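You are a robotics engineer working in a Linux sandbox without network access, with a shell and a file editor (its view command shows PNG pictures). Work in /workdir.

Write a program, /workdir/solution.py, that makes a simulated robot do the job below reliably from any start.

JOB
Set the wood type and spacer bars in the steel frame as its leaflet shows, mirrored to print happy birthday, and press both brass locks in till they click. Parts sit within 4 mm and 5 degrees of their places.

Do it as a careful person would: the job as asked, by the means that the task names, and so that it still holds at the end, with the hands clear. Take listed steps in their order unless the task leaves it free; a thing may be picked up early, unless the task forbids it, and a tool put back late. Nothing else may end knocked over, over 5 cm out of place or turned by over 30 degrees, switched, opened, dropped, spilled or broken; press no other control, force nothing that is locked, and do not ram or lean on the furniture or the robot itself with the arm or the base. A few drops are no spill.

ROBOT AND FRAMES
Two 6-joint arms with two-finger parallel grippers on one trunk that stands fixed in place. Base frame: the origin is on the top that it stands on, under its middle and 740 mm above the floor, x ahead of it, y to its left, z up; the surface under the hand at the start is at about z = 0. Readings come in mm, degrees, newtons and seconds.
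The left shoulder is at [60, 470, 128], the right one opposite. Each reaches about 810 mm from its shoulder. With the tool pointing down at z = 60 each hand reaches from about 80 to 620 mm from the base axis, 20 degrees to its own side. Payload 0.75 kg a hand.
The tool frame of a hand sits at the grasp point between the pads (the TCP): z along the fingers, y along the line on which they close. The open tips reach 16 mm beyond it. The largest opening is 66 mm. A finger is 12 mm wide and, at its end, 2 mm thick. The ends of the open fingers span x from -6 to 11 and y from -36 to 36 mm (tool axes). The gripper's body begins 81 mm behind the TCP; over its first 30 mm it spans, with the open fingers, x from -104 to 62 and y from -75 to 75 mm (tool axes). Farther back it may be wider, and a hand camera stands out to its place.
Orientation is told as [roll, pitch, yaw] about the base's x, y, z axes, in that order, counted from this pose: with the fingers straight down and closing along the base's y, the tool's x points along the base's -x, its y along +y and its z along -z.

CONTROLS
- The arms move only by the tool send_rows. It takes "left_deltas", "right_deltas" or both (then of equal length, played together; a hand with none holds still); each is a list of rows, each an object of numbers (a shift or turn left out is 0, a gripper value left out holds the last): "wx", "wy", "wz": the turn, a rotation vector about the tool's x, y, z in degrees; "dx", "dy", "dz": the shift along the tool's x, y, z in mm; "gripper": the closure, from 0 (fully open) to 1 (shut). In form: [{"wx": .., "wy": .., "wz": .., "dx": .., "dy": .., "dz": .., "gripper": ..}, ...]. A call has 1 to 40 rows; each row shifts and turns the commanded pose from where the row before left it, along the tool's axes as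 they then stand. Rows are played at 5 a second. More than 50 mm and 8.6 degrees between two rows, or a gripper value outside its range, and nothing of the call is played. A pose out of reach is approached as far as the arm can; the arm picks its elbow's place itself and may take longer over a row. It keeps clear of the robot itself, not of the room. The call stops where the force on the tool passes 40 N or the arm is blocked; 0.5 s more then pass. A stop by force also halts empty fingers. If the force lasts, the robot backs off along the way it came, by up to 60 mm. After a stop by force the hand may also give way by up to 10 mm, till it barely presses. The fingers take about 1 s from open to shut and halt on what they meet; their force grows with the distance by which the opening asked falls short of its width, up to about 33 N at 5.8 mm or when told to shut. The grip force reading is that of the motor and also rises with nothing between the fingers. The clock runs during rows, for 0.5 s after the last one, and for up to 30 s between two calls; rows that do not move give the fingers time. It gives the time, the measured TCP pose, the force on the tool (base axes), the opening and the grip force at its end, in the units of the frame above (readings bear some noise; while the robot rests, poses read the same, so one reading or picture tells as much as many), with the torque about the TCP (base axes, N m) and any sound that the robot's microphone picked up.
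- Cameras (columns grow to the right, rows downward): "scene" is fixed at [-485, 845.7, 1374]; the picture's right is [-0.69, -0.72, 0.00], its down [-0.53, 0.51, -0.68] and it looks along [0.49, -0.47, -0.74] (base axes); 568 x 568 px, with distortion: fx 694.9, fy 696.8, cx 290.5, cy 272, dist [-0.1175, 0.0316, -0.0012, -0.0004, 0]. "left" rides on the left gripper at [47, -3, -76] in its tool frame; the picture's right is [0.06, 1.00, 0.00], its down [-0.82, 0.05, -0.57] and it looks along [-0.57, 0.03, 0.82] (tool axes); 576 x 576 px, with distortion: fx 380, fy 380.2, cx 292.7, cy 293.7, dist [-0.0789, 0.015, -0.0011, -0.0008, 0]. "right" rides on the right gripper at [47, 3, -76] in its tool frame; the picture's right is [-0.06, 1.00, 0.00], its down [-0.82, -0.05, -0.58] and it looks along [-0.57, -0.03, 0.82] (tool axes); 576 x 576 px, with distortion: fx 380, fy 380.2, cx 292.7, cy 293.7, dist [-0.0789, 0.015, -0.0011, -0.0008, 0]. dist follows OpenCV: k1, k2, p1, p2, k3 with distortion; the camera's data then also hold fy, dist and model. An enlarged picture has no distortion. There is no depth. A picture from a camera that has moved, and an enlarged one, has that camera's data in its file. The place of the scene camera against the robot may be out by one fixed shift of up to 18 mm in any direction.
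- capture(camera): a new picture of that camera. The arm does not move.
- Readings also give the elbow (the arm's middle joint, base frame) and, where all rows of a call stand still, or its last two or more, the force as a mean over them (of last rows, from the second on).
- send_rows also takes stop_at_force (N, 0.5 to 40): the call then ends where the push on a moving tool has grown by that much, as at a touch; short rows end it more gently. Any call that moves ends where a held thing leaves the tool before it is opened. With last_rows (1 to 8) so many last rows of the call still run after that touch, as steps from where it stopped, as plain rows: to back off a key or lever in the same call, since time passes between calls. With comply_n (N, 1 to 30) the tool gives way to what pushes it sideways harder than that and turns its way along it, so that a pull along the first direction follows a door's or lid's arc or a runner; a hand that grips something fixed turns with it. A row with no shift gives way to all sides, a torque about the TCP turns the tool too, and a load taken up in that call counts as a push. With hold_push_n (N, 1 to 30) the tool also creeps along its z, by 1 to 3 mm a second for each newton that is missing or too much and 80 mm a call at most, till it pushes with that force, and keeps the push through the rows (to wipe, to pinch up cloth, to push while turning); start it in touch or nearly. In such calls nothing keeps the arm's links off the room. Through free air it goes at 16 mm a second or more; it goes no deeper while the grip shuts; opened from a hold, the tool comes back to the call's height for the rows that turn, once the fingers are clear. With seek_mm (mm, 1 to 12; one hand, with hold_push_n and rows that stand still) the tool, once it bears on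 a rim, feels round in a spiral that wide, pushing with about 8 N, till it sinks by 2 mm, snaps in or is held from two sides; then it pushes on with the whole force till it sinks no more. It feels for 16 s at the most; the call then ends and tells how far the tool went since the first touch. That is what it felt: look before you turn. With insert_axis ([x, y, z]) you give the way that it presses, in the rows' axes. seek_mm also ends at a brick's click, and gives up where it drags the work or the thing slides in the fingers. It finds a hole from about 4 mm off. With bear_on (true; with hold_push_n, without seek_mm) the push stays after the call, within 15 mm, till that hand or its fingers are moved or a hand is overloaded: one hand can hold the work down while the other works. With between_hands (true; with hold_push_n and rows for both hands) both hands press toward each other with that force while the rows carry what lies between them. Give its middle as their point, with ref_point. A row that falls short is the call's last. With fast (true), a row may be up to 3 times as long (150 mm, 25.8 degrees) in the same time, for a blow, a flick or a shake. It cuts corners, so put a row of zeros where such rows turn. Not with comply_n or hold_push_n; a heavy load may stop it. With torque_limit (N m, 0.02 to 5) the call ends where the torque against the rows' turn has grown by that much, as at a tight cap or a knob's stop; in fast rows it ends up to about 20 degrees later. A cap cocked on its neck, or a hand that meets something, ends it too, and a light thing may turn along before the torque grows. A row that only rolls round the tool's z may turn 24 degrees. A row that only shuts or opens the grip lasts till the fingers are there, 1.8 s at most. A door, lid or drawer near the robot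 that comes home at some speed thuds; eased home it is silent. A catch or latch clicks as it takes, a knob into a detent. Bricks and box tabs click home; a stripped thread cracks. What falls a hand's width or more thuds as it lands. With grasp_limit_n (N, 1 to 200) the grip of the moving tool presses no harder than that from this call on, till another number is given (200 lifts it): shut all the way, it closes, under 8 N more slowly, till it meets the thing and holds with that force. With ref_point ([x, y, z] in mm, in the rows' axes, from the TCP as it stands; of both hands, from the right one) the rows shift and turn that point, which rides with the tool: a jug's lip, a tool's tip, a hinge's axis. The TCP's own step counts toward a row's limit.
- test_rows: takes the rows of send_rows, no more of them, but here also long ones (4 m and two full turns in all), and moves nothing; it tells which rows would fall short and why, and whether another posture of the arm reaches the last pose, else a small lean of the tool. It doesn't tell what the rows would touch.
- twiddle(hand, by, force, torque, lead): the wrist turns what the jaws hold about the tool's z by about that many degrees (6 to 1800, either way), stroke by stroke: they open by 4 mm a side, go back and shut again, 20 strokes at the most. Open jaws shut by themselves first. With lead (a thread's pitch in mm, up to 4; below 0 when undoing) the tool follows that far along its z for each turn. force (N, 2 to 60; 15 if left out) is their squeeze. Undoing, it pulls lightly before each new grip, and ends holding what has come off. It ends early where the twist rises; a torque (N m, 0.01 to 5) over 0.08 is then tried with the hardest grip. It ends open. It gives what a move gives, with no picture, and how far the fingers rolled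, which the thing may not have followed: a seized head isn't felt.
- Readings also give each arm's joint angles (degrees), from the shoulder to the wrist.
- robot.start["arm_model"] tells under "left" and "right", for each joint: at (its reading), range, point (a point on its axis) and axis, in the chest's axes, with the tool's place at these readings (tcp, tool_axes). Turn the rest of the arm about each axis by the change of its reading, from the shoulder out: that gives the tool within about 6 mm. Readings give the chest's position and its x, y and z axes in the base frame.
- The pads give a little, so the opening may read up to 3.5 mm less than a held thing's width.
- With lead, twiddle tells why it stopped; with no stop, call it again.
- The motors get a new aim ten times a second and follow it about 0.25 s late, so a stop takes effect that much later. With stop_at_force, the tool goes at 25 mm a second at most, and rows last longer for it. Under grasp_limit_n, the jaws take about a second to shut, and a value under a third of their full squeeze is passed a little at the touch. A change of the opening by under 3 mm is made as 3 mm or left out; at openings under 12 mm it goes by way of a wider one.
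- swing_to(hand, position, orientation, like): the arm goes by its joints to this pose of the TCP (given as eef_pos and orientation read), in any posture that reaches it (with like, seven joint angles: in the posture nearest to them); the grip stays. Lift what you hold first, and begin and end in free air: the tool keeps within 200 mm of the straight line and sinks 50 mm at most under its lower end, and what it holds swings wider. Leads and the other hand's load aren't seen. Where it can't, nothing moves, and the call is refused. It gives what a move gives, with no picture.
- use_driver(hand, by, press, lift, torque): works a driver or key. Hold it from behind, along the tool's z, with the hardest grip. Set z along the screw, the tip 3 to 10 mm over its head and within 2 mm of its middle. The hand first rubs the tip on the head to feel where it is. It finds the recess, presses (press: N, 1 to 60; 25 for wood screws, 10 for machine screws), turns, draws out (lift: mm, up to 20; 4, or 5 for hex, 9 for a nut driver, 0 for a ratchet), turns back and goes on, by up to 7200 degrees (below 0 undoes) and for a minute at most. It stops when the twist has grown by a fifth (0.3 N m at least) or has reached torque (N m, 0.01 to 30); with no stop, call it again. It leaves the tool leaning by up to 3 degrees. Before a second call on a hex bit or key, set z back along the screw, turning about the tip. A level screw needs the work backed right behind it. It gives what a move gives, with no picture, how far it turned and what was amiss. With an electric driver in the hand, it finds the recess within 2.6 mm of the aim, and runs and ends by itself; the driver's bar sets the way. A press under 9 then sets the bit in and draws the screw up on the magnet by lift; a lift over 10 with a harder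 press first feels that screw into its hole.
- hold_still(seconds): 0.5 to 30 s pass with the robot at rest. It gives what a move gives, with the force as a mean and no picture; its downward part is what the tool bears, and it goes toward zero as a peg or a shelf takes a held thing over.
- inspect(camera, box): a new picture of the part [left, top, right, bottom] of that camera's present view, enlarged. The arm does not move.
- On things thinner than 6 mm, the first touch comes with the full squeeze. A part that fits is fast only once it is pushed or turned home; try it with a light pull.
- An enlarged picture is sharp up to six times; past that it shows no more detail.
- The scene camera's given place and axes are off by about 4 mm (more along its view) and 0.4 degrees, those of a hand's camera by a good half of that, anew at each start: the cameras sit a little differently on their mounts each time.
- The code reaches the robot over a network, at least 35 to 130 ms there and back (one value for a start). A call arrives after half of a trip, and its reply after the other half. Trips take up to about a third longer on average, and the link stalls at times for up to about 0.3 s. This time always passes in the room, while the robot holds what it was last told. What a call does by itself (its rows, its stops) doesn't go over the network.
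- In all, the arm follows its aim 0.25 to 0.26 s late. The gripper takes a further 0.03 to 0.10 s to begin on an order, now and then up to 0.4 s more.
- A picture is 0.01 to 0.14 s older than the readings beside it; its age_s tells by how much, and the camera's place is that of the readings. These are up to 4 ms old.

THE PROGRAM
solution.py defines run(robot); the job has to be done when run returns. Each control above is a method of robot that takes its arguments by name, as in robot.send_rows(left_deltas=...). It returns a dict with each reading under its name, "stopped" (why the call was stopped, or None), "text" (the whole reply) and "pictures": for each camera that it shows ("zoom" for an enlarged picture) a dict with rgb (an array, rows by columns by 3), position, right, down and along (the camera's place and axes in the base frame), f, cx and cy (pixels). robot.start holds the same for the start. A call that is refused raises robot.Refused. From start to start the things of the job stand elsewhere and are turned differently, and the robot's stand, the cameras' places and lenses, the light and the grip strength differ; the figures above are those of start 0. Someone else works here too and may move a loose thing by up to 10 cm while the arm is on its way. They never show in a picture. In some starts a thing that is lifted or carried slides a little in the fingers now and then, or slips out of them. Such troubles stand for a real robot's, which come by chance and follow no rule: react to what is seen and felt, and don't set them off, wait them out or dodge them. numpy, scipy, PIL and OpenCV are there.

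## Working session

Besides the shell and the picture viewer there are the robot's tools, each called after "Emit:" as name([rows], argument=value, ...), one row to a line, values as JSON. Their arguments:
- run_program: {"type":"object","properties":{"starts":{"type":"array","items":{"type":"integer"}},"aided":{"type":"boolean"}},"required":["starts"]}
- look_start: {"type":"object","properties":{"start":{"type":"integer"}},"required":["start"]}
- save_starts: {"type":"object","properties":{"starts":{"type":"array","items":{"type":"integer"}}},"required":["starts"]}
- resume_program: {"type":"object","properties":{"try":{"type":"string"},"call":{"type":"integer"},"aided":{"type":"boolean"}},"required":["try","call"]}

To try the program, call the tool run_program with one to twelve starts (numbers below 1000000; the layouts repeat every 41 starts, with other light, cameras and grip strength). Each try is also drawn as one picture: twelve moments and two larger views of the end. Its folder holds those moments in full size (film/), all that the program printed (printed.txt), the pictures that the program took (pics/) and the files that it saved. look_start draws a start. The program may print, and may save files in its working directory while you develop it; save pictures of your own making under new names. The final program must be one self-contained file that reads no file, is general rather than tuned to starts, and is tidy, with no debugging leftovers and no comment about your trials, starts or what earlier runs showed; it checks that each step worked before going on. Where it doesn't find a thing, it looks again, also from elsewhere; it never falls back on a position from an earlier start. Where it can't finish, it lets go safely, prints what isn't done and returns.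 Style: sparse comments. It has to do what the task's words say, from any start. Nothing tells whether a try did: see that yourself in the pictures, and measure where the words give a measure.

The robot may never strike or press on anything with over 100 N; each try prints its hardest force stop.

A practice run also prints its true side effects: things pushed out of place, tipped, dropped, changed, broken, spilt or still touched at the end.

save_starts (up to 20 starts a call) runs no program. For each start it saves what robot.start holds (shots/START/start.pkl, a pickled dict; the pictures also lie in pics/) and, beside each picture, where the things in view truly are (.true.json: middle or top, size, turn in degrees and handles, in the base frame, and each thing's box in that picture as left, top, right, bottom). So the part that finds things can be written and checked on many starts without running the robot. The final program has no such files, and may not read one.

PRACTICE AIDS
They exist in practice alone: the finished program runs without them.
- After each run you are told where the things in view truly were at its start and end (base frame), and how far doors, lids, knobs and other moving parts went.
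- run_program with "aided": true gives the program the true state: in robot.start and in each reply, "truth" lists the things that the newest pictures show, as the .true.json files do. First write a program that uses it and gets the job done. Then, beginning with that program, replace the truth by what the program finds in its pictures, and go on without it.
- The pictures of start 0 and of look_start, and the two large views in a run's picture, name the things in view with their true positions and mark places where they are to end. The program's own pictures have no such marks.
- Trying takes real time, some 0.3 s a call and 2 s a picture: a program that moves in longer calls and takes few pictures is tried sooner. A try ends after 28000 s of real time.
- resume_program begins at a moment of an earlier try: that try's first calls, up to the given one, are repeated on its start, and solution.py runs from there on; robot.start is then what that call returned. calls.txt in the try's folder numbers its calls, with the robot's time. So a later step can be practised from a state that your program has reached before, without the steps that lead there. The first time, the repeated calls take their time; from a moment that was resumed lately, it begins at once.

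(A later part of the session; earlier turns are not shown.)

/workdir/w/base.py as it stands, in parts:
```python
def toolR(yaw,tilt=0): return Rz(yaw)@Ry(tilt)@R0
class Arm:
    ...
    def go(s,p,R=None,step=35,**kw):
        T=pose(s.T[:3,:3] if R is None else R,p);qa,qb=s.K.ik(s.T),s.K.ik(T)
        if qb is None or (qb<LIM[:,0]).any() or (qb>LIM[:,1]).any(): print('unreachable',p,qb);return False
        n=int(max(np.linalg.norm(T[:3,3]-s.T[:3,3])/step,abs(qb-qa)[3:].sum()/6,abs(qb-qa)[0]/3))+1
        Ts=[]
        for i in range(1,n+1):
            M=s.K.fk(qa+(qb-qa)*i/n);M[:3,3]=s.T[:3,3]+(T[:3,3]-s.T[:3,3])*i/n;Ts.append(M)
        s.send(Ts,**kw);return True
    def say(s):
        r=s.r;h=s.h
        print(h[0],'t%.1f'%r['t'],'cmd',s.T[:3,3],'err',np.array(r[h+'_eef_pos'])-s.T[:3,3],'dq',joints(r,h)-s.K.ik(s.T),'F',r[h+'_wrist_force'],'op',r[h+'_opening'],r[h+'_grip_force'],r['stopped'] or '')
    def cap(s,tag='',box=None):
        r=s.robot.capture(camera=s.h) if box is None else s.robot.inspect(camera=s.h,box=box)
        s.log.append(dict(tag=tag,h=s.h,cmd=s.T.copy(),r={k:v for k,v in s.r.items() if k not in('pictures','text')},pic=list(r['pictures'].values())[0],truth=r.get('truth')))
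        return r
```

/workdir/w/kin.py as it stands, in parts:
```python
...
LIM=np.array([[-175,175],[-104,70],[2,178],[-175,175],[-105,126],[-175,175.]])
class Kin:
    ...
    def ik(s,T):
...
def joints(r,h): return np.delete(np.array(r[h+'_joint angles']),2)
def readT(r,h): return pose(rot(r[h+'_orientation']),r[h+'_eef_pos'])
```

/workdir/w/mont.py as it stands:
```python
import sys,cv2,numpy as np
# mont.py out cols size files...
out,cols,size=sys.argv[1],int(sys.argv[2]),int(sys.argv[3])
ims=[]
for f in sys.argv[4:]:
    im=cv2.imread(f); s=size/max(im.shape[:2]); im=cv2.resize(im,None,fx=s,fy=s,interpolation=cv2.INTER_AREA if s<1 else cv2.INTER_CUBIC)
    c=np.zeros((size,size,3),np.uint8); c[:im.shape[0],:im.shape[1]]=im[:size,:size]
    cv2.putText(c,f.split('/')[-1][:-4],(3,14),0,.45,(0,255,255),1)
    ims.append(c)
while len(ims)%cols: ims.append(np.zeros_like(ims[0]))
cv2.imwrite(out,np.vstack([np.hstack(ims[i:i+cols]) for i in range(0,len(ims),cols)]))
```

```bash
mkdir -p /workdir/w/src; cd /workdir/w/src; cat > a_geom.py <<'E'
import itertools

import cv2
import numpy as np
from numpy.linalg import inv, norm
from scipy.spatial.transform import Rotation

cv2.setNumThreads(1)


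class Failure(Exception):
    pass


def Rx(deg):
    c, s = np.cos(np.radians(deg)), np.sin(np.radians(deg))
    return np.array([[1, 0, 0], [0, c, -s], [0, s, c]])


def Ry(deg):
    c, s = np.cos(np.radians(deg)), np.sin(np.radians(deg))
    return np.array([[c, 0, s], [0, 1, 0], [-s, 0, c]])


def Rz(deg):
    c, s = np.cos(np.radians(deg)), np.sin(np.radians(deg))
    return np.array([[c, -s, 0], [s, c, 0], [0, 0, 1]])


EYE = np.eye(3)
DOWN = np.diag([-1.0, 1.0, -1.0])


def pose(R=EYE, p=(0, 0, 0)):
    T = np.eye(4)
    T[:3, :3], T[:3, 3] = R, p
    return T


def shift(x=0, y=0, z=0):
    return pose(EYE, (x, y, z))


def apply(T, P):
    return np.asarray(P, float) @ T[:3, :3].T + T[:3, 3]


def turn(deg):
    return cv2.Rodrigues(np.radians(np.asarray(deg, float)))[0]


def twist(v):
    return pose(turn(v[3:]), v[:3])


def untwist(T):
    return np.r_[T[:3, 3], Rotation.from_matrix(T[:3, :3]).as_rotvec(degrees=True)]


def unit(v):
    return v / (norm(v, axis=-1, keepdims=True) + 1e-12)


def angle(a, b):
    return np.degrees(np.arccos(np.clip(unit(a) @ unit(b), -1, 1)))


def span(x0, x1, y0, y1, z0, z1):
    """A box as (pose, half sizes)."""
    return shift((x0 + x1) / 2, (y0 + y1) / 2, (z0 + z1) / 2), np.abs([x1 - x0, y1 - y0, z1 - z0]) / 2


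def moved(T, boxes):
    return [(T @ B, half) for B, half in boxes]


CORNERS = np.array(list(itertools.product((-1.0, 1.0), repeat=3)))


def corners(box):
    return apply(box[0], CORNERS * box[1])


def distance(P, box):
    """Signed distance of points from a box."""
    d = np.abs((P - box[0][:3, 3]) @ box[0][:3, :3]) - box[1]
    return norm(np.maximum(d, 0), axis=-1) + np.minimum(d.max(-1), 0)


def hidden(P, eye, boxes):
    out = np.zeros(len(P), bool)
    for T, half in boxes:
        a = (P - T[:3, 3]) @ T[:3, :3]
        d = (eye - P) @ T[:3, :3] + 1e-9
        t1, t2 = (0.15 - half - a) / d, (half - 0.15 - a) / d
        near, far = np.minimum(t1, t2).max(1), np.maximum(t1, t2).min(1)
        out |= (near < far) & (far > 0) & (near < 1)
    return out


def along(segments, step):
    """Points and directions sampled along line segments."""
    P, D = [], []
    for a, b in np.asarray(segments, float):
        n = max(1, round(norm(b - a) / step))
        P.append(a + np.outer((np.arange(n) + 0.5) / n, b - a))
        D.append(np.tile(unit(b - a), (n, 1)))
    return np.vstack(P), np.vstack(D)


E
cd ..; cat > collect1.py <<'E'
def look_pose(A,pt,dist,pix=(290,190),obl=0,rng=None,avoid=None):
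    ray=np.array([(pix[0]-292)/380,(pix[1]-293)/380,1]);ray/=np.linalg.norm(ray)
    C=pose(np.array([[.0598*A.K.sg,-.8166,-.5742],[.9982,.0489*A.K.sg,.0344*A.K.sg],[0,-.5752,.818]]),[47,-3*A.K.sg,-76])
    q0=A.K.ik(A.T);best=None
    for yaw in range(0,360,15):
        for tilt in(-20,-10,0,10,20,30):
            R=toolR(yaw,tilt);d=R@C[:3,:3]@ray;T=pose(R,pt-dist*d-R@C[:3,3]);q=A.K.ik(T)
            if q is None or (q<LIM[:,0]+12).any() or (q>LIM[:,1]-10).any() or q[2]<30 or abs(q[3])>70 or q[4]<15: continue
            G=np.array([[x,y,z] for x in(-104,62) for y in(-75,75) for z in(-81,-130)]+[[0,0,16],[0,0,-230]])@R.T+T[:3,3]
            if G[:,2].min()<70 or ((G[:,0]>avoid[0]+175+G[:,2]*.25)&(abs(G[:,1]-avoid[1])<260)&(G[:,2]<400)).any(): continue
            if (np.hypot(G[:,0],G[:,1])<150).any() or np.hypot(*(T[:2,3]-A.K.S[:2]))<200: continue
            c=abs(np.degrees(np.arccos(-d[2]))-obl)+np.abs(q-q0).sum()*.03+(rng.uniform(0,60) if rng else 0)
            if best is None or c<best[0]: best=(c,T)
    return None if best is None else best[1]
def run(robot):
    st=robot.start
    L=Arm(robot,'left');R=Arm(robot,'right')
    c=np.array([t for t in st['truth'] if 'frame' in t['name']][0]['centre'],float)
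    rng=np.random.default_rng(1)
    def visit(A,T,tag):
        if T is None: print('none',tag);return
        prev=joints(A.r,A.h)
        A.go(T[:3,3],T[:3,:3],still=3);A.cap(tag);A.log[-1]['prev']=prev
        if np.linalg.norm(readT(A.r,A.h)[:3,3]-A.T[:3,3])>14: A.say();print(A.r['text'][-300:]);A.T=readT(A.r,A.h)
    R.go([280,-330,220],toolR(0,0))
    for A,sg in((L,1),(R,-1)):
        visit(A,look_pose(A,c+[0,sg*30,0],300,avoid=c),'frame')
        for d,yaw,tilt in(((0,60,120),-90,0),((0,40,110),0,0),((0,30,110),90,25),((0,-30,90),90,25)):
            visit(A,pose(toolR(sg*yaw,tilt),c+np.array(d)*[1,sg,1]),'frame')
        A.go([300,sg*130,200],toolR(sg*45,10))
        for x,y in((470,90),(470,310),(310,390),(140,320),(100,150),(290,200)):
            visit(A,look_pose(A,np.array([x,sg*y,20.]),300,avoid=c),'survey')
        if WIDE:
            for i in range(24):
                T=look_pose(A,c+rng.uniform(-30,30,3)*[1,1,0],rng.uniform(180,380),obl=rng.uniform(0,55),rng=rng,avoid=c)
                A.go([*A.T[:2,3],max(A.T[2,3],130)]);visit(A,T,'frame')
        A.go([280,sg*330,220],toolR(0,0))
    pickle.dump(dict(log=L.log+R.log,start=st),open('log.pkl','wb'))
E
(cat kin.py base.py; echo "WIDE=False"; cat collect1.py) > ../solution.py; rm -f ../runs/007*/pics/*.png; df -h /workdir | tail -1
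```

```text
/dev/vda        252G  1.7G   80G   3% /
```

Emit:
run_program(starts=[0,1,3,5,9,11,13,18,22,23,30,33], aided=true)

```text
start 0: the program ran to its end; ended at 109 s after 49 calls; force stops 0; side effects: none; picture: runs/010_start0/film.png
truly, at the start (base frame, mm): steel type frame middle [325.0, 0.0, 17.0], turned -90.0 degrees; flower block middle [470.0, -24.0, 21.0], turned 157.0 degrees; letter h block middle [214.0, -128.0, 21.0], turned -82.0 degrees; letter a block middle [279.0, 426.0, 12.0], turned -93.0 degrees; letter p block middle [479.0, -337.0, 21.0], turned 104.0 degrees; letter p block middle [295.0, -131.0, 21.0], turned 142.0 degrees; letter y block middle [196.0, -232.0, 21.0], turned 42.0 degrees; flower block middle [482.0, 107.0, 21.0], turned -151.0 degrees; letter b block middle [247.0, -213.0, 21.0], turned -87.0 degrees; letter i block middle [330.0, 380.0, 21.0], turned -34.0 degrees; letter r block middle [439.0, -222.0, 21.0], turned 151.0 degrees; letter t block middle [155.0, 201.0, 12.0], turned -92.0 degrees; letter h block middle [493.0, 41.0, 21.0], turned 61.0 degrees; letter d block middle [136.0, 304.0, 12.0], turned -80.0 degrees; letter a block middle [124.0, -134.0, 12.0], turned 67.0 degrees; letter y block middle [378.0, 390.0, 21.0], turned 46.0 degrees
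truly, at the end (base frame, mm): steel type frame middle [325.0, 0.0, 17.0], turned -90.0 degrees; flower block middle [470.0, -24.0, 21.0], turned 157.0 degrees; letter h block middle [214.0, -128.0, 21.0], turned -82.0 degrees; letter a block middle [279.0, 426.0, 12.0], turned -93.0 degrees; letter p block middle [479.0, -337.0, 21.0], turned 104.0 degrees; letter p block middle [295.0, -131.0, 21.0], turned 142.0 degrees; letter y block middle [196.0, -232.0, 21.0], turned 42.0 degrees; flower block middle [482.0, 107.0, 21.0], turned -151.0 degrees; letter b block middle [247.0, -213.0, 21.0], turned -87.0 degrees; letter i block middle [330.0, 380.0, 21.0], turned -34.0 degrees; letter r block middle [439.0, -222.0, 21.0], turned 151.0 degrees; letter t block middle [155.0, 201.0, 12.0], turned -92.0 degrees; letter h block middle [493.0, 41.0, 21.0], turned 61.0 degrees; letter d block middle [136.0, 304.0, 12.0], turned -80.0 degrees; letter a block middle [124.0, -134.0, 12.0], turned 67.0 degrees; letter y block middle [378.0, 390.0, 21.0], turned 46.0 degrees

start 1: the program ran to its end; ended at 108 s after 49 calls; force stops 0; side effects: none; picture: runs/010_start1/film.png
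truly, at the start (base frame, mm): steel type frame middle [325.0, 0.0, 17.0], turned -90.0 degrees; flower block middle [495.0, 111.0, 21.0], turned -96.0 degrees; letter h block middle [226.0, -286.0, 21.0], turned 58.0 degrees; letter a block middle [255.0, 411.0, 17.0], turned -177.0 degrees; letter p block middle [444.0, -205.0, 21.0], turned 153.0 degrees; letter p block middle [233.0, 332.0, 21.0], turned 84.0 degrees; letter y block middle [166.0, -175.0, 10.0], turned 174.0 degrees; flower block middle [469.0, 200.0, 21.0], turned 30.0 degrees; letter b block middle [285.0, -256.0, 21.0], turned -129.0 degrees; letter i block middle [502.0, -135.0, 21.0], turned 64.0 degrees; letter r block middle [488.0, -55.0, 21.0], turned 51.0 degrees; letter t block middle [117.0, 185.0, 12.0], turned -66.0 degrees; letter h block middle [439.0, -124.0, 21.0], turned -89.0 degrees; letter d block middle [198.0, 393.0, 21.0], turned 34.0 degrees; letter a block middle [302.0, -313.0, 21.0], turned 102.0 degrees; letter y block middle [344.0, 288.0, 21.0], turned 15.0 degrees
truly, at the end (base frame, mm): steel type frame middle [325.0, 0.0, 17.0], turned -90.0 degrees; flower block middle [495.0, 111.0, 21.0], turned -96.0 degrees; letter h block middle [226.0, -286.0, 21.0], turned 58.0 degrees; letter a block middle [255.0, 411.0, 17.0], turned -177.0 degrees; letter p block middle [444.0, -205.0, 21.0], turned 153.0 degrees; letter p block middle [233.0, 332.0, 21.0], turned 84.0 degrees; letter y block middle [166.0, -175.0, 10.0], turned 174.0 degrees; flower block middle [469.0, 200.0, 21.0], turned 30.0 degrees; letter b block middle [285.0, -256.0, 21.0], turned -129.0 degrees; letter t block middle [117.0, 185.0, 12.0], turned -66.0 degrees; letter d block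 middle [198.0, 393.0, 21.0], turned 34.0 degrees; letter a block middle [302.0, -313.0, 21.0], turned 102.0 degrees; letter y block middle [344.0, 288.0, 21.0], turned 15.0 degrees; spacer bar middle [397.0, 240.0, 17.0], turned -90.0 degrees; spacer bar middle [514.0, 273.0, 17.0], turned -166.0 degrees; spacer bar middle [405.0, -368.0, 17.0], turned -2.0 degrees

start 3: the program ran to its end; ended at 111 s after 49 calls; force stops 0; side effects: none; picture: runs/010_start3/film.png
truly, at the start (base frame, mm): steel type frame middle [325.0, 50.0, 17.0], turned -90.0 degrees; flower block middle [498.0, -8.0, 21.0], turned 167.0 degrees; letter h block middle [287.0, -338.0, 21.0], turned 7.0 degrees; letter a block middle [93.0, 312.0, 12.0], turned -119.0 degrees; letter p block middle [424.0, -147.0, 21.0], turned 178.0 degrees; letter p block middle [200.0, -30.0, 21.0], turned 87.0 degrees; letter y block middle [247.0, -221.0, 21.0], turned -91.0 degrees; flower block middle [368.0, 427.0, 21.0], turned 3.0 degrees; letter b block middle [165.0, -179.0, 11.0], turned -33.0 degrees; letter i block middle [500.0, -72.0, 21.0], turned 20.0 degrees; letter r block middle [528.0, -225.0, 21.0], turned 13.0 degrees; letter t block middle [183.0, 363.0, 18.0], turned -53.0 degrees; letter h block middle [492.0, 78.0, 21.0], turned 27.0 degrees; letter d block middle [281.0, 385.0, 21.0], turned 85.0 degrees; letter a block middle [257.0, -178.0, 21.0], turned -49.0 degrees; letter y block middle [315.0, 264.0, 21.0], turned 121.0 degrees
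truly, at the end (base frame, mm): steel type frame middle [325.0, 50.0, 17.0], turned -90.0 degrees; flower block middle [498.0, -8.0, 21.0], turned 167.0 degrees; letter h block middle [287.0, -338.0, 21.0], turned 7.0 degrees; letter p block middle [424.0, -147.0, 21.0], turned 178.0 degrees; letter p block middle [200.0, -30.0, 21.0], turned 87.0 degrees; letter y block middle [247.0, -221.0, 21.0], turned -91.0 degrees; flower block middle [368.0, 427.0, 21.0], turned 3.0 degrees; letter b block middle [165.0, -179.0, 11.0], turned -33.0 degrees; letter i block middle [500.0, -72.0, 21.0], turned 20.0 degrees; letter r block middle [528.0, -225.0, 21.0], turned 13.0 degrees; letter t block middle [183.0, 363.0, 18.0], turned -53.0 degrees; letter h block middle [492.0, 78.0, 21.0], turned 27.0 degrees; letter d block middle [281.0, 385.0, 21.0], turned 85.0 degrees; letter a block middle [257.0, -178.0, 21.0], turned -49.0 degrees; letter y block middle [315.0, 264.0, 21.0], turned 121.0 degrees; spacer bar middle [397.0, 290.0, 17.0], turned -90.0 degrees

start 5: the program ran to its end; ended at 109 s after 49 calls; force stops 0; side effects: none; picture: runs/010_start5/film.png
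truly, at the start (base frame, mm): steel type frame middle [325.0, -50.0, 17.0], turned -90.0 degrees; flower block middle [521.0, 204.0, 21.0], turned -146.0 degrees; letter h block middle [294.0, -448.0, 21.0], turned -100.0 degrees; letter a block middle [199.0, 259.0, 21.0], turned -91.0 degrees; letter p block middle [488.0, -377.0, 21.0], turned -1.0 degrees; letter p block middle [293.0, 311.0, 21.0], turned 39.0 degrees; letter y block middle [161.0, -261.0, 12.0], turned -132.0 degrees; flower block middle [392.0, 375.0, 14.0], turned 80.0 degrees; letter b block middle [250.0, -226.0, 21.0], turned -166.0 degrees; letter i block middle [490.0, -88.0, 21.0], turned -125.0 degrees; letter r block middle [329.0, -395.0, 21.0], turned 170.0 degrees; letter t block middle [229.0, 337.0, 21.0], turned -147.0 degrees; letter h block middle [463.0, -284.0, 21.0], turned 106.0 degrees; letter d block middle [153.0, 159.0, 12.0], turned -20.0 degrees; letter a block middle [85.0, -57.0, 12.0], turned -106.0 degrees; letter y block middle [437.0, 308.0, 21.0], turned -82.0 degrees
truly, at the end (base frame, mm): steel type frame middle [325.0, -50.0, 17.0], turned -90.0 degrees; letter h block middle [294.0, -448.0, 21.0], turned -100.0 degrees; letter a block middle [199.0, 259.0, 21.0], turned -91.0 degrees; letter p block middle [488.0, -377.0, 21.0], turned -1.0 degrees; letter p block middle [293.0, 311.0, 21.0], turned 39.0 degrees; letter y block middle [161.0, -261.0, 12.0], turned -132.0 degrees; flower block middle [392.0, 375.0, 14.0], turned 80.0 degrees; letter b block middle [250.0, -226.0, 21.0], turned -166.0 degrees; letter i block middle [490.0, -88.0, 21.0], turned -125.0 degrees; letter r block middle [329.0, -395.0, 21.0], turned 170.0 degrees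; letter t block middle [229.0, 337.0, 21.0], turned -147.0 degrees; letter h block middle [463.0, -284.0, 21.0], turned 106.0 degrees; letter d block middle [153.0, 159.0, 12.0], turned -20.0 degrees; letter a block middle [85.0, -57.0, 12.0], turned -106.0 degrees; letter y block middle [437.0, 308.0, 21.0], turned -82.0 degrees; spacer bar middle [359.0, 207.0, 17.0], turned 93.0 degrees

start 9: the program ran to its end; ended at 109 s after 49 calls; force stops 0; side effects: none; picture: runs/010_start9/film.png
truly, at the start (base frame, mm): steel type frame middle [325.0, 0.0, 17.0], turned -90.0 degrees; flower block middle [357.0, 395.0, 21.0], turned 81.0 degrees; letter h block middle [236.0, -274.0, 21.0], turned -148.0 degrees; letter a block middle [49.0, 171.0, 12.0], turned -168.0 degrees; letter p block middle [327.0, -327.0, 21.0], turned -118.0 degrees; letter p block middle [208.0, 188.0, 21.0], turned -7.0 degrees; letter y block middle [120.0, -150.0, 12.0], turned -89.0 degrees; flower block middle [525.0, 274.0, 21.0], turned -11.0 degrees; letter b block middle [224.0, -132.0, 21.0], turned 43.0 degrees; letter i block middle [376.0, 120.0, 21.0], turned -73.0 degrees; letter r block middle [412.0, -322.0, 21.0], turned -152.0 degrees; letter t block middle [276.0, 322.0, 21.0], turned -171.0 degrees; letter h block middle [558.0, -254.0, 11.0], turned 14.0 degrees; letter d block middle [259.0, 374.0, 21.0], turned 149.0 degrees; letter a block middle [279.0, -340.0, 21.0], turned 17.0 degrees; letter y block middle [322.0, 271.0, 21.0], turned -89.0 degrees
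truly, at the end (base frame, mm): steel type frame middle [325.0, 0.0, 17.0], turned -90.0 degrees; flower block middle [357.0, 395.0, 21.0], turned 81.0 degrees; letter h block middle [236.0, -274.0, 21.0], turned -148.0 degrees; letter a block middle [49.0, 171.0, 12.0], turned -168.0 degrees; letter p block middle [327.0, -327.0, 21.0], turned -118.0 degrees; letter p block middle [208.0, 188.0, 21.0], turned -7.0 degrees; letter y block middle [120.0, -150.0, 12.0], turned -89.0 degrees; flower block middle [525.0, 274.0, 21.0], turned -11.0 degrees; letter b block middle [224.0, -132.0, 21.0], turned 43.0 degrees; letter i block middle [376.0, 120.0, 21.0], turned -73.0 degrees; letter r block middle [412.0, -322.0, 21.0], turned -152.0 degrees; letter t block middle [276.0, 322.0, 21.0], turned -171.0 degrees; letter h block middle [558.0, -254.0, 11.0], turned 14.0 degrees; letter d block middle [259.0, 374.0, 21.0], turned 149.0 degrees; letter a block middle [279.0, -340.0, 21.0], turned 17.0 degrees; letter y block middle [322.0, 271.0, 21.0], turned -89.0 degrees

start 11: the program ran to its end; ended at 127 s after 51 calls; force stops 0; side effects: none; picture: runs/010_start11/film.png
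truly, at the start (base frame, mm): steel type frame middle [275.0, 0.0, 17.0], turned -90.0 degrees; flower block middle [321.0, 352.0, 21.0], turned 85.0 degrees; letter h block middle [19.0, -101.0, 12.0], turned 170.0 degrees; letter a block middle [188.0, 241.0, 21.0], turned 83.0 degrees; letter p block middle [422.0, -66.0, 21.0], turned -70.0 degrees; letter p block middle [218.0, 291.0, 21.0], turned -142.0 degrees; letter y block middle [186.0, -382.0, 21.0], turned 1.0 degrees; flower block middle [276.0, 411.0, 17.0], turned -178.0 degrees; letter b block middle [161.0, -243.0, 21.0], turned 73.0 degrees; letter i block middle [461.0, 221.0, 21.0], turned -9.0 degrees; letter r block middle [447.0, -174.0, 21.0], turned -23.0 degrees; letter t block middle [233.0, 375.0, 21.0], turned -160.0 degrees; letter h block middle [273.0, -226.0, 21.0], turned -179.0 degrees; letter d block middle [130.0, 194.0, 17.0], turned -80.0 degrees; letter a block middle [197.0, -329.0, 21.0], turned -86.0 degrees; letter y block middle [271.0, 342.0, 21.0], turned -2.0 degrees
truly, at the end (base frame, mm): steel type frame middle [275.0, 0.0, 17.0], turned -90.0 degrees; flower block middle [321.0, 352.0, 21.0], turned 85.0 degrees; letter h block middle [19.0, -101.0, 12.0], turned 170.0 degrees; letter a block middle [188.0, 241.0, 21.0], turned 83.0 degrees; letter p block middle [422.0, -66.0, 21.0], turned -70.0 degrees; letter p block middle [218.0, 291.0, 21.0], turned -142.0 degrees; letter y block middle [186.0, -382.0, 21.0], turned 1.0 degrees; flower block middle [276.0, 411.0, 17.0], turned -178.0 degrees; letter b block middle [161.0, -243.0, 21.0], turned 73.0 degrees; letter i block middle [461.0, 221.0, 21.0], turned -9.0 degrees; letter r block middle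 [447.0, -174.0, 21.0], turned -23.0 degrees; letter t block middle [233.0, 375.0, 21.0], turned -160.0 degrees; letter h block middle [273.0, -226.0, 21.0], turned -179.0 degrees; letter d block middle [130.0, 194.0, 17.0], turned -80.0 degrees; letter a block middle [197.0, -329.0, 21.0], turned -86.0 degrees; letter y block middle [271.0, 342.0, 21.0], turned -2.0 degrees

start 13: the program ran to its end; ended at 110 s after 49 calls; force stops 0; side effects: none; picture: runs/010_start13/film.png
truly, at the start (base frame, mm): steel type frame middle [325.0, -50.0, 17.0], turned -90.0 degrees; flower block middle [322.0, 163.0, 21.0], turned -94.0 degrees; letter h block middle [235.0, -185.0, 21.0], turned 156.0 degrees; letter a block middle [227.0, 254.0, 21.0], turned 123.0 degrees; letter p block middle [384.0, -267.0, 21.0], turned 7.0 degrees; letter p block middle [311.0, 114.0, 21.0], turned 78.0 degrees; letter y block middle [271.0, -383.0, 21.0], turned 137.0 degrees; flower block middle [322.0, 279.0, 21.0], turned -93.0 degrees; letter b block middle [276.0, -318.0, 21.0], turned -167.0 degrees; letter i block middle [503.0, 261.0, 21.0], turned -170.0 degrees; letter r block middle [336.0, -417.0, 21.0], turned -2.0 degrees; letter t block middle [186.0, 359.0, 17.0], turned -144.0 degrees; letter h block middle [469.0, -146.0, 21.0], turned -124.0 degrees; letter a block middle [199.0, -458.0, 18.0], turned -24.0 degrees; letter y block middle [365.0, 100.0, 21.0], turned 158.0 degrees; spacer bar middle [394.0, 274.0, 17.0], turned -97.0 degrees
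truly, at the end (base frame, mm): steel type frame middle [325.0, -50.0, 17.0], turned -90.0 degrees; flower block middle [322.0, 163.0, 21.0], turned -94.0 degrees; letter h block middle [235.0, -185.0, 21.0], turned 156.0 degrees; letter a block middle [227.0, 254.0, 21.0], turned 123.0 degrees; letter p block middle [384.0, -267.0, 21.0], turned 7.0 degrees; letter p block middle [311.0, 114.0, 21.0], turned 78.0 degrees; letter y block middle [271.0, -383.0, 21.0], turned 137.0 degrees; flower block middle [322.0, 279.0, 21.0], turned -93.0 degrees; letter b block middle [276.0, -318.0, 21.0], turned -167.0 degrees; letter i block middle [503.0, 261.0, 21.0], turned -170.0 degrees; letter r block middle [336.0, -417.0, 21.0], turned -2.0 degrees; letter t block middle [186.0, 359.0, 17.0], turned -144.0 degrees; letter h block middle [469.0, -146.0, 21.0], turned -124.0 degrees; letter d block middle [258.0, 358.0, 18.0], turned 179.0 degrees; letter a block middle [199.0, -458.0, 18.0], turned -24.0 degrees; letter y block middle [365.0, 100.0, 21.0], turned 158.0 degrees

start 18: the program ran to its end; ended at 110 s after 49 calls; force stops 0; side effects: none; picture: runs/010_start18/film.png
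truly, at the start (base frame, mm): steel type frame middle [325.0, 0.0, 17.0], turned -90.0 degrees; flower block middle [494.0, 55.0, 21.0], turned -43.0 degrees; letter h block middle [41.0, -169.0, 12.0], turned -11.0 degrees; letter a block middle [183.0, 355.0, 18.0], turned 96.0 degrees; letter p block middle [401.0, -238.0, 21.0], turned -60.0 degrees; letter p block middle [243.0, 316.0, 21.0], turned 176.0 degrees; letter y block middle [266.0, -208.0, 21.0], turned 88.0 degrees; flower block middle [317.0, 300.0, 21.0], turned 71.0 degrees; letter b block middle [208.0, -127.0, 21.0], turned 93.0 degrees; letter i block middle [337.0, 234.0, 21.0], turned -71.0 degrees; letter r block middle [445.0, -293.0, 21.0], turned 52.0 degrees; letter t block middle [115.0, 224.0, 12.0], turned -176.0 degrees; letter h block middle [494.0, -236.0, 21.0], turned 36.0 degrees; letter d block middle [217.0, 266.0, 21.0], turned 97.0 degrees; letter a block middle [137.0, -85.0, 12.0], turned 123.0 degrees; letter y block middle [493.0, 188.0, 21.0], turned -148.0 degrees
truly, at the end (base frame, mm): steel type frame middle [325.0, 0.0, 17.0], turned -90.0 degrees; flower block middle [494.0, 55.0, 21.0], turned -43.0 degrees; letter h block middle [41.0, -169.0, 12.0], turned -11.0 degrees; letter a block middle [183.0, 355.0, 18.0], turned 96.0 degrees; letter p block middle [401.0, -238.0, 21.0], turned -60.0 degrees; letter p block middle [243.0, 316.0, 21.0], turned 176.0 degrees; letter y block middle [266.0, -208.0, 21.0], turned 88.0 degrees; flower block middle [317.0, 300.0, 21.0], turned 71.0 degrees; letter b block middle [208.0, -127.0, 21.0], turned 93.0 degrees; letter i block middle [337.0, 234.0, 21.0], turned -71.0 degrees; letter r block middle [445.0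, -293.0, 21.0], turned 52.0 degrees; letter t block middle [115.0, 224.0, 12.0], turned -176.0 degrees; letter h block middle [494.0, -236.0, 21.0], turned 36.0 degrees; letter d block middle [217.0, 266.0, 21.0], turned 97.0 degrees; letter a block middle [137.0, -85.0, 12.0], turned 123.0 degrees; letter y block middle [493.0, 188.0, 21.0], turned -148.0 degrees

start 22: the program ran to its end; ended at 109 s after 49 calls; force stops 0; side effects: none; picture: runs/010_start22/film.png
truly, at the start (base frame, mm): steel type frame middle [325.0, 50.0, 17.0], turned -90.0 degrees; flower block middle [541.0, 337.0, 18.0], turned 113.0 degrees; letter h block middle [301.0, -265.0, 21.0], turned -6.0 degrees; letter a block middle [138.0, 353.0, 12.0], turned -64.0 degrees; letter p block middle [377.0, -195.0, 21.0], turned 154.0 degrees; letter p block middle [302.0, -100.0, 21.0], turned 161.0 degrees; letter y block middle [213.0, -76.0, 21.0], turned 142.0 degrees; flower block middle [495.0, 208.0, 21.0], turned 172.0 degrees; letter b block middle [249.0, -363.0, 17.0], turned 177.0 degrees; letter i block middle [378.0, 308.0, 21.0], turned 170.0 degrees; letter r block middle [540.0, -259.0, 18.0], turned -95.0 degrees; letter t block middle [202.0, 444.0, 21.0], turned 111.0 degrees; letter h block middle [348.0, -286.0, 21.0], turned -101.0 degrees; letter a block middle [154.0, -49.0, 12.0], turned 100.0 degrees; letter y block middle [492.0, 144.0, 21.0], turned -65.0 degrees; spacer bar middle [436.0, 308.0, 17.0], turned 94.0 degrees
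truly, at the end (base frame, mm): steel type frame middle [325.0, 50.0, 17.0], turned -90.0 degrees; flower block middle [541.0, 337.0, 18.0], turned 113.0 degrees; letter h block middle [301.0, -265.0, 21.0], turned -6.0 degrees; letter a block middle [138.0, 353.0, 12.0], turned -64.0 degrees; letter p block middle [377.0, -195.0, 21.0], turned 154.0 degrees; letter p block middle [302.0, -100.0, 21.0], turned 161.0 degrees; letter y block middle [213.0, -76.0, 21.0], turned 142.0 degrees; flower block middle [495.0, 208.0, 21.0], turned 172.0 degrees; letter b block middle [249.0, -363.0, 17.0], turned 177.0 degrees; letter i block middle [378.0, 308.0, 21.0], turned 170.0 degrees; letter r block middle [540.0, -259.0, 18.0], turned -95.0 degrees; letter t block middle [202.0, 444.0, 21.0], turned 111.0 degrees; letter h block middle [348.0, -286.0, 21.0], turned -101.0 degrees; letter d block middle [149.0, 246.0, 12.0], turned -22.0 degrees; letter a block middle [154.0, -49.0, 12.0], turned 100.0 degrees; letter y block middle [492.0, 144.0, 21.0], turned -65.0 degrees

start 23: the program ran to its end; ended at 109 s after 49 calls; force stops 0; side effects: none; picture: runs/010_start23/film.png
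truly, at the start (base frame, mm): steel type frame middle [325.0, 0.0, 17.0], turned -90.0 degrees; flower block middle [322.0, 213.0, 21.0], turned -94.0 degrees; letter h block middle [102.0, -66.0, 12.0], turned 70.0 degrees; letter a block middle [93.0, 242.0, 12.0], turned 66.0 degrees; letter p block middle [420.0, -384.0, 21.0], turned -111.0 degrees; letter p block middle [169.0, 252.0, 10.0], turned -62.0 degrees; letter y block middle [284.0, -259.0, 21.0], turned -100.0 degrees; flower block middle [361.0, 398.0, 21.0], turned -116.0 degrees; letter b block middle [268.0, -349.0, 21.0], turned 141.0 degrees; letter i block middle [343.0, 171.0, 21.0], turned 65.0 degrees; letter r block middle [433.0, -245.0, 21.0], turned 117.0 degrees; letter t block middle [237.0, 175.0, 21.0], turned -151.0 degrees; letter h block middle [313.0, -413.0, 17.0], turned -142.0 degrees; letter d block middle [228.0, 372.0, 21.0], turned 144.0 degrees; letter a block middle [294.0, -209.0, 21.0], turned -162.0 degrees; letter y block middle [480.0, 83.0, 21.0], turned -111.0 degrees
truly, at the end (base frame, mm): steel type frame middle [325.0, 0.0, 17.0], turned -90.0 degrees; flower block middle [322.0, 213.0, 21.0], turned -94.0 degrees; letter h block middle [102.0, -66.0, 12.0], turned 70.0 degrees; letter a block middle [93.0, 242.0, 12.0], turned 66.0 degrees; letter p block middle [420.0, -384.0, 21.0], turned -111.0 degrees; letter p block middle [169.0, 252.0, 10.0], turned -62.0 degrees; letter y block middle [284.0, -259.0, 21.0], turned -100.0 degrees; flower block middle [361.0, 398.0, 21.0], turned -116.0 degrees; letter b block middle [268.0, -349.0, 21.0], turned 141.0 degrees; letter i block middle [343.0, 171.0, 21.0], turned 65.0 degrees; letter r block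 middle [433.0, -245.0, 21.0], turned 117.0 degrees; letter t block middle [237.0, 175.0, 21.0], turned -151.0 degrees; letter h block middle [313.0, -413.0, 17.0], turned -142.0 degrees; letter d block middle [228.0, 372.0, 21.0], turned 144.0 degrees; letter a block middle [294.0, -209.0, 21.0], turned -162.0 degrees; letter y block middle [480.0, 83.0, 21.0], turned -111.0 degrees

start 30: the program ran to its end; ended at 109 s after 49 calls; force stops 0; side effects: none; picture: runs/010_start30/film.png
truly, at the start (base frame, mm): steel type frame middle [325.0, 0.0, 17.0], turned -90.0 degrees; flower block middle [329.0, 268.0, 21.0], turned -119.0 degrees; letter h block middle [272.0, -272.0, 21.0], turned -175.0 degrees; letter a block middle [281.0, 200.0, 21.0], turned -51.0 degrees; letter p block middle [499.0, -11.0, 21.0], turned -97.0 degrees; letter p block middle [178.0, 337.0, 16.0], turned 90.0 degrees; letter y block middle [165.0, -200.0, 10.0], turned -27.0 degrees; flower block middle [345.0, 159.0, 21.0], turned 85.0 degrees; letter b block middle [172.0, -158.0, 11.0], turned 180.0 degrees; letter i block middle [403.0, 352.0, 21.0], turned 6.0 degrees; letter r block middle [502.0, -173.0, 21.0], turned -77.0 degrees; letter t block middle [280.0, 409.0, 18.0], turned -22.0 degrees; letter h block middle [430.0, -371.0, 21.0], turned 155.0 degrees; letter d block middle [96.0, 249.0, 12.0], turned -127.0 degrees; letter a block middle [261.0, -383.0, 21.0], turned -53.0 degrees; letter y block middle [468.0, 51.0, 21.0], turned -2.0 degrees
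truly, at the end (base frame, mm): steel type frame middle [325.0, 0.0, 17.0], turned -90.0 degrees; flower block middle [329.0, 268.0, 21.0], turned -119.0 degrees; letter h block middle [272.0, -272.0, 21.0], turned -175.0 degrees; letter a block middle [281.0, 200.0, 21.0], turned -51.0 degrees; letter p block middle [499.0, -11.0, 21.0], turned -97.0 degrees; letter p block middle [178.0, 337.0, 16.0], turned 90.0 degrees; letter y block middle [165.0, -200.0, 10.0], turned -27.0 degrees; flower block middle [345.0, 159.0, 21.0], turned 85.0 degrees; letter b block middle [172.0, -158.0, 11.0], turned 180.0 degrees; letter i block middle [403.0, 352.0, 21.0], turned 6.0 degrees; letter t block middle [280.0, 409.0, 18.0], turned -22.0 degrees; letter h block middle [430.0, -371.0, 21.0], turned 155.0 degrees; letter d block middle [96.0, 249.0, 12.0], turned -127.0 degrees; letter a block middle [261.0, -383.0, 21.0], turned -53.0 degrees; letter y block middle [468.0, 51.0, 21.0], turned -2.0 degrees; spacer bar middle [397.0, 240.0, 17.0], turned -90.0 degrees

start 33: the program ran to its end; ended at 108 s after 49 calls; force stops 0; side effects: none; picture: runs/010_start33/film.png
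truly, at the start (base frame, mm): steel type frame middle [325.0, 0.0, 17.0], turned -90.0 degrees; flower block middle [424.0, 378.0, 21.0], turned -70.0 degrees; letter h block middle [203.0, -228.0, 21.0], turned -179.0 degrees; letter a block middle [137.0, 348.0, 12.0], turned -77.0 degrees; letter p block middle [414.0, -211.0, 21.0], turned 76.0 degrees; letter p block middle [183.0, 424.0, 10.0], turned 91.0 degrees; letter y block middle [287.0, -294.0, 21.0], turned -61.0 degrees; flower block middle [502.0, 222.0, 21.0], turned 177.0 degrees; letter b block middle [176.0, -137.0, 16.0], turned 62.0 degrees; letter i block middle [491.0, 13.0, 21.0], turned -21.0 degrees; letter r block middle [559.0, -274.0, 11.0], turned -157.0 degrees; letter t block middle [144.0, 261.0, 12.0], turned -145.0 degrees; letter h block middle [484.0, -40.0, 21.0], turned -155.0 degrees; letter d block middle [305.0, 218.0, 21.0], turned -4.0 degrees; letter a block middle [130.0, -196.0, 12.0], turned -21.0 degrees; letter y block middle [345.0, 289.0, 21.0], turned -62.0 degrees
truly, at the end (base frame, mm): steel type frame middle [325.0, 0.0, 17.0], turned -90.0 degrees; flower block middle [424.0, 378.0, 21.0], turned -70.0 degrees; letter h block middle [203.0, -228.0, 21.0], turned -179.0 degrees; letter a block middle [137.0, 348.0, 12.0], turned -77.0 degrees; letter p block middle [414.0, -211.0, 21.0], turned 76.0 degrees; letter p block middle [183.0, 424.0, 10.0], turned 91.0 degrees; letter y block middle [287.0, -294.0, 21.0], turned -61.0 degrees; flower block middle [502.0, 222.0, 21.0], turned 177.0 degrees; letter b block middle [176.0, -137.0, 16.0], turned 62.0 degrees; letter i block middle [491.0, 13.0, 21.0], turned -21.0 degrees; letter r block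 middle [559.0, -274.0, 11.0], turned -157.0 degrees; letter t block middle [144.0, 261.0, 12.0], turned -145.0 degrees; letter h block middle [484.0, -40.0, 21.0], turned -155.0 degrees; letter d block middle [305.0, 218.0, 21.0], turned -4.0 degrees; letter a block middle [130.0, -196.0, 12.0], turned -21.0 degrees; letter y block middle [345.0, 289.0, 21.0], turned -62.0 degrees
```

```bash
cd /workdir
cat runs/010_start*/printed.txt | cut -c1-250 | head; ls -l --time-style=full-iso runs/010_start*/log.pkl | cut -c24-; python3 w/mont.py w/a.png 6 260 $(ls runs/010_start22/pics/*.png | grep -v 000_)
```

```text
t 25006954 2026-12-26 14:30:44.220972260 +0000 runs/010_start0/log.pkl
t 25006925 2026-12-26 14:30:46.336972165 +0000 runs/010_start1/log.pkl
t 25007008 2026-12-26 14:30:56.616971704 +0000 runs/010_start11/log.pkl
t 25006964 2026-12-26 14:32:09.864968414 +0000 runs/010_start13/log.pkl
t 25006923 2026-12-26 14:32:09.808968417 +0000 runs/010_start18/log.pkl
t 25006913 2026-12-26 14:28:40.748977805 +0000 runs/010_start22/log.pkl
t 25006985 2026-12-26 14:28:38.096977924 +0000 runs/010_start23/log.pkl
t 25006889 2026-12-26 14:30:44.304972256 +0000 runs/010_start3/log.pkl
t 25006975 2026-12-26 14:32:03.088968718 +0000 runs/010_start30/log.pkl
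t 25006947 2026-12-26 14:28:46.184977561 +0000 runs/010_start33/log.pkl
t 25006892 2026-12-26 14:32:11.080968359 +0000 runs/010_start5/log.pkl
t 25006957 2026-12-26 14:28:54.020977209 +0000 runs/010_start9/log.pkl
```

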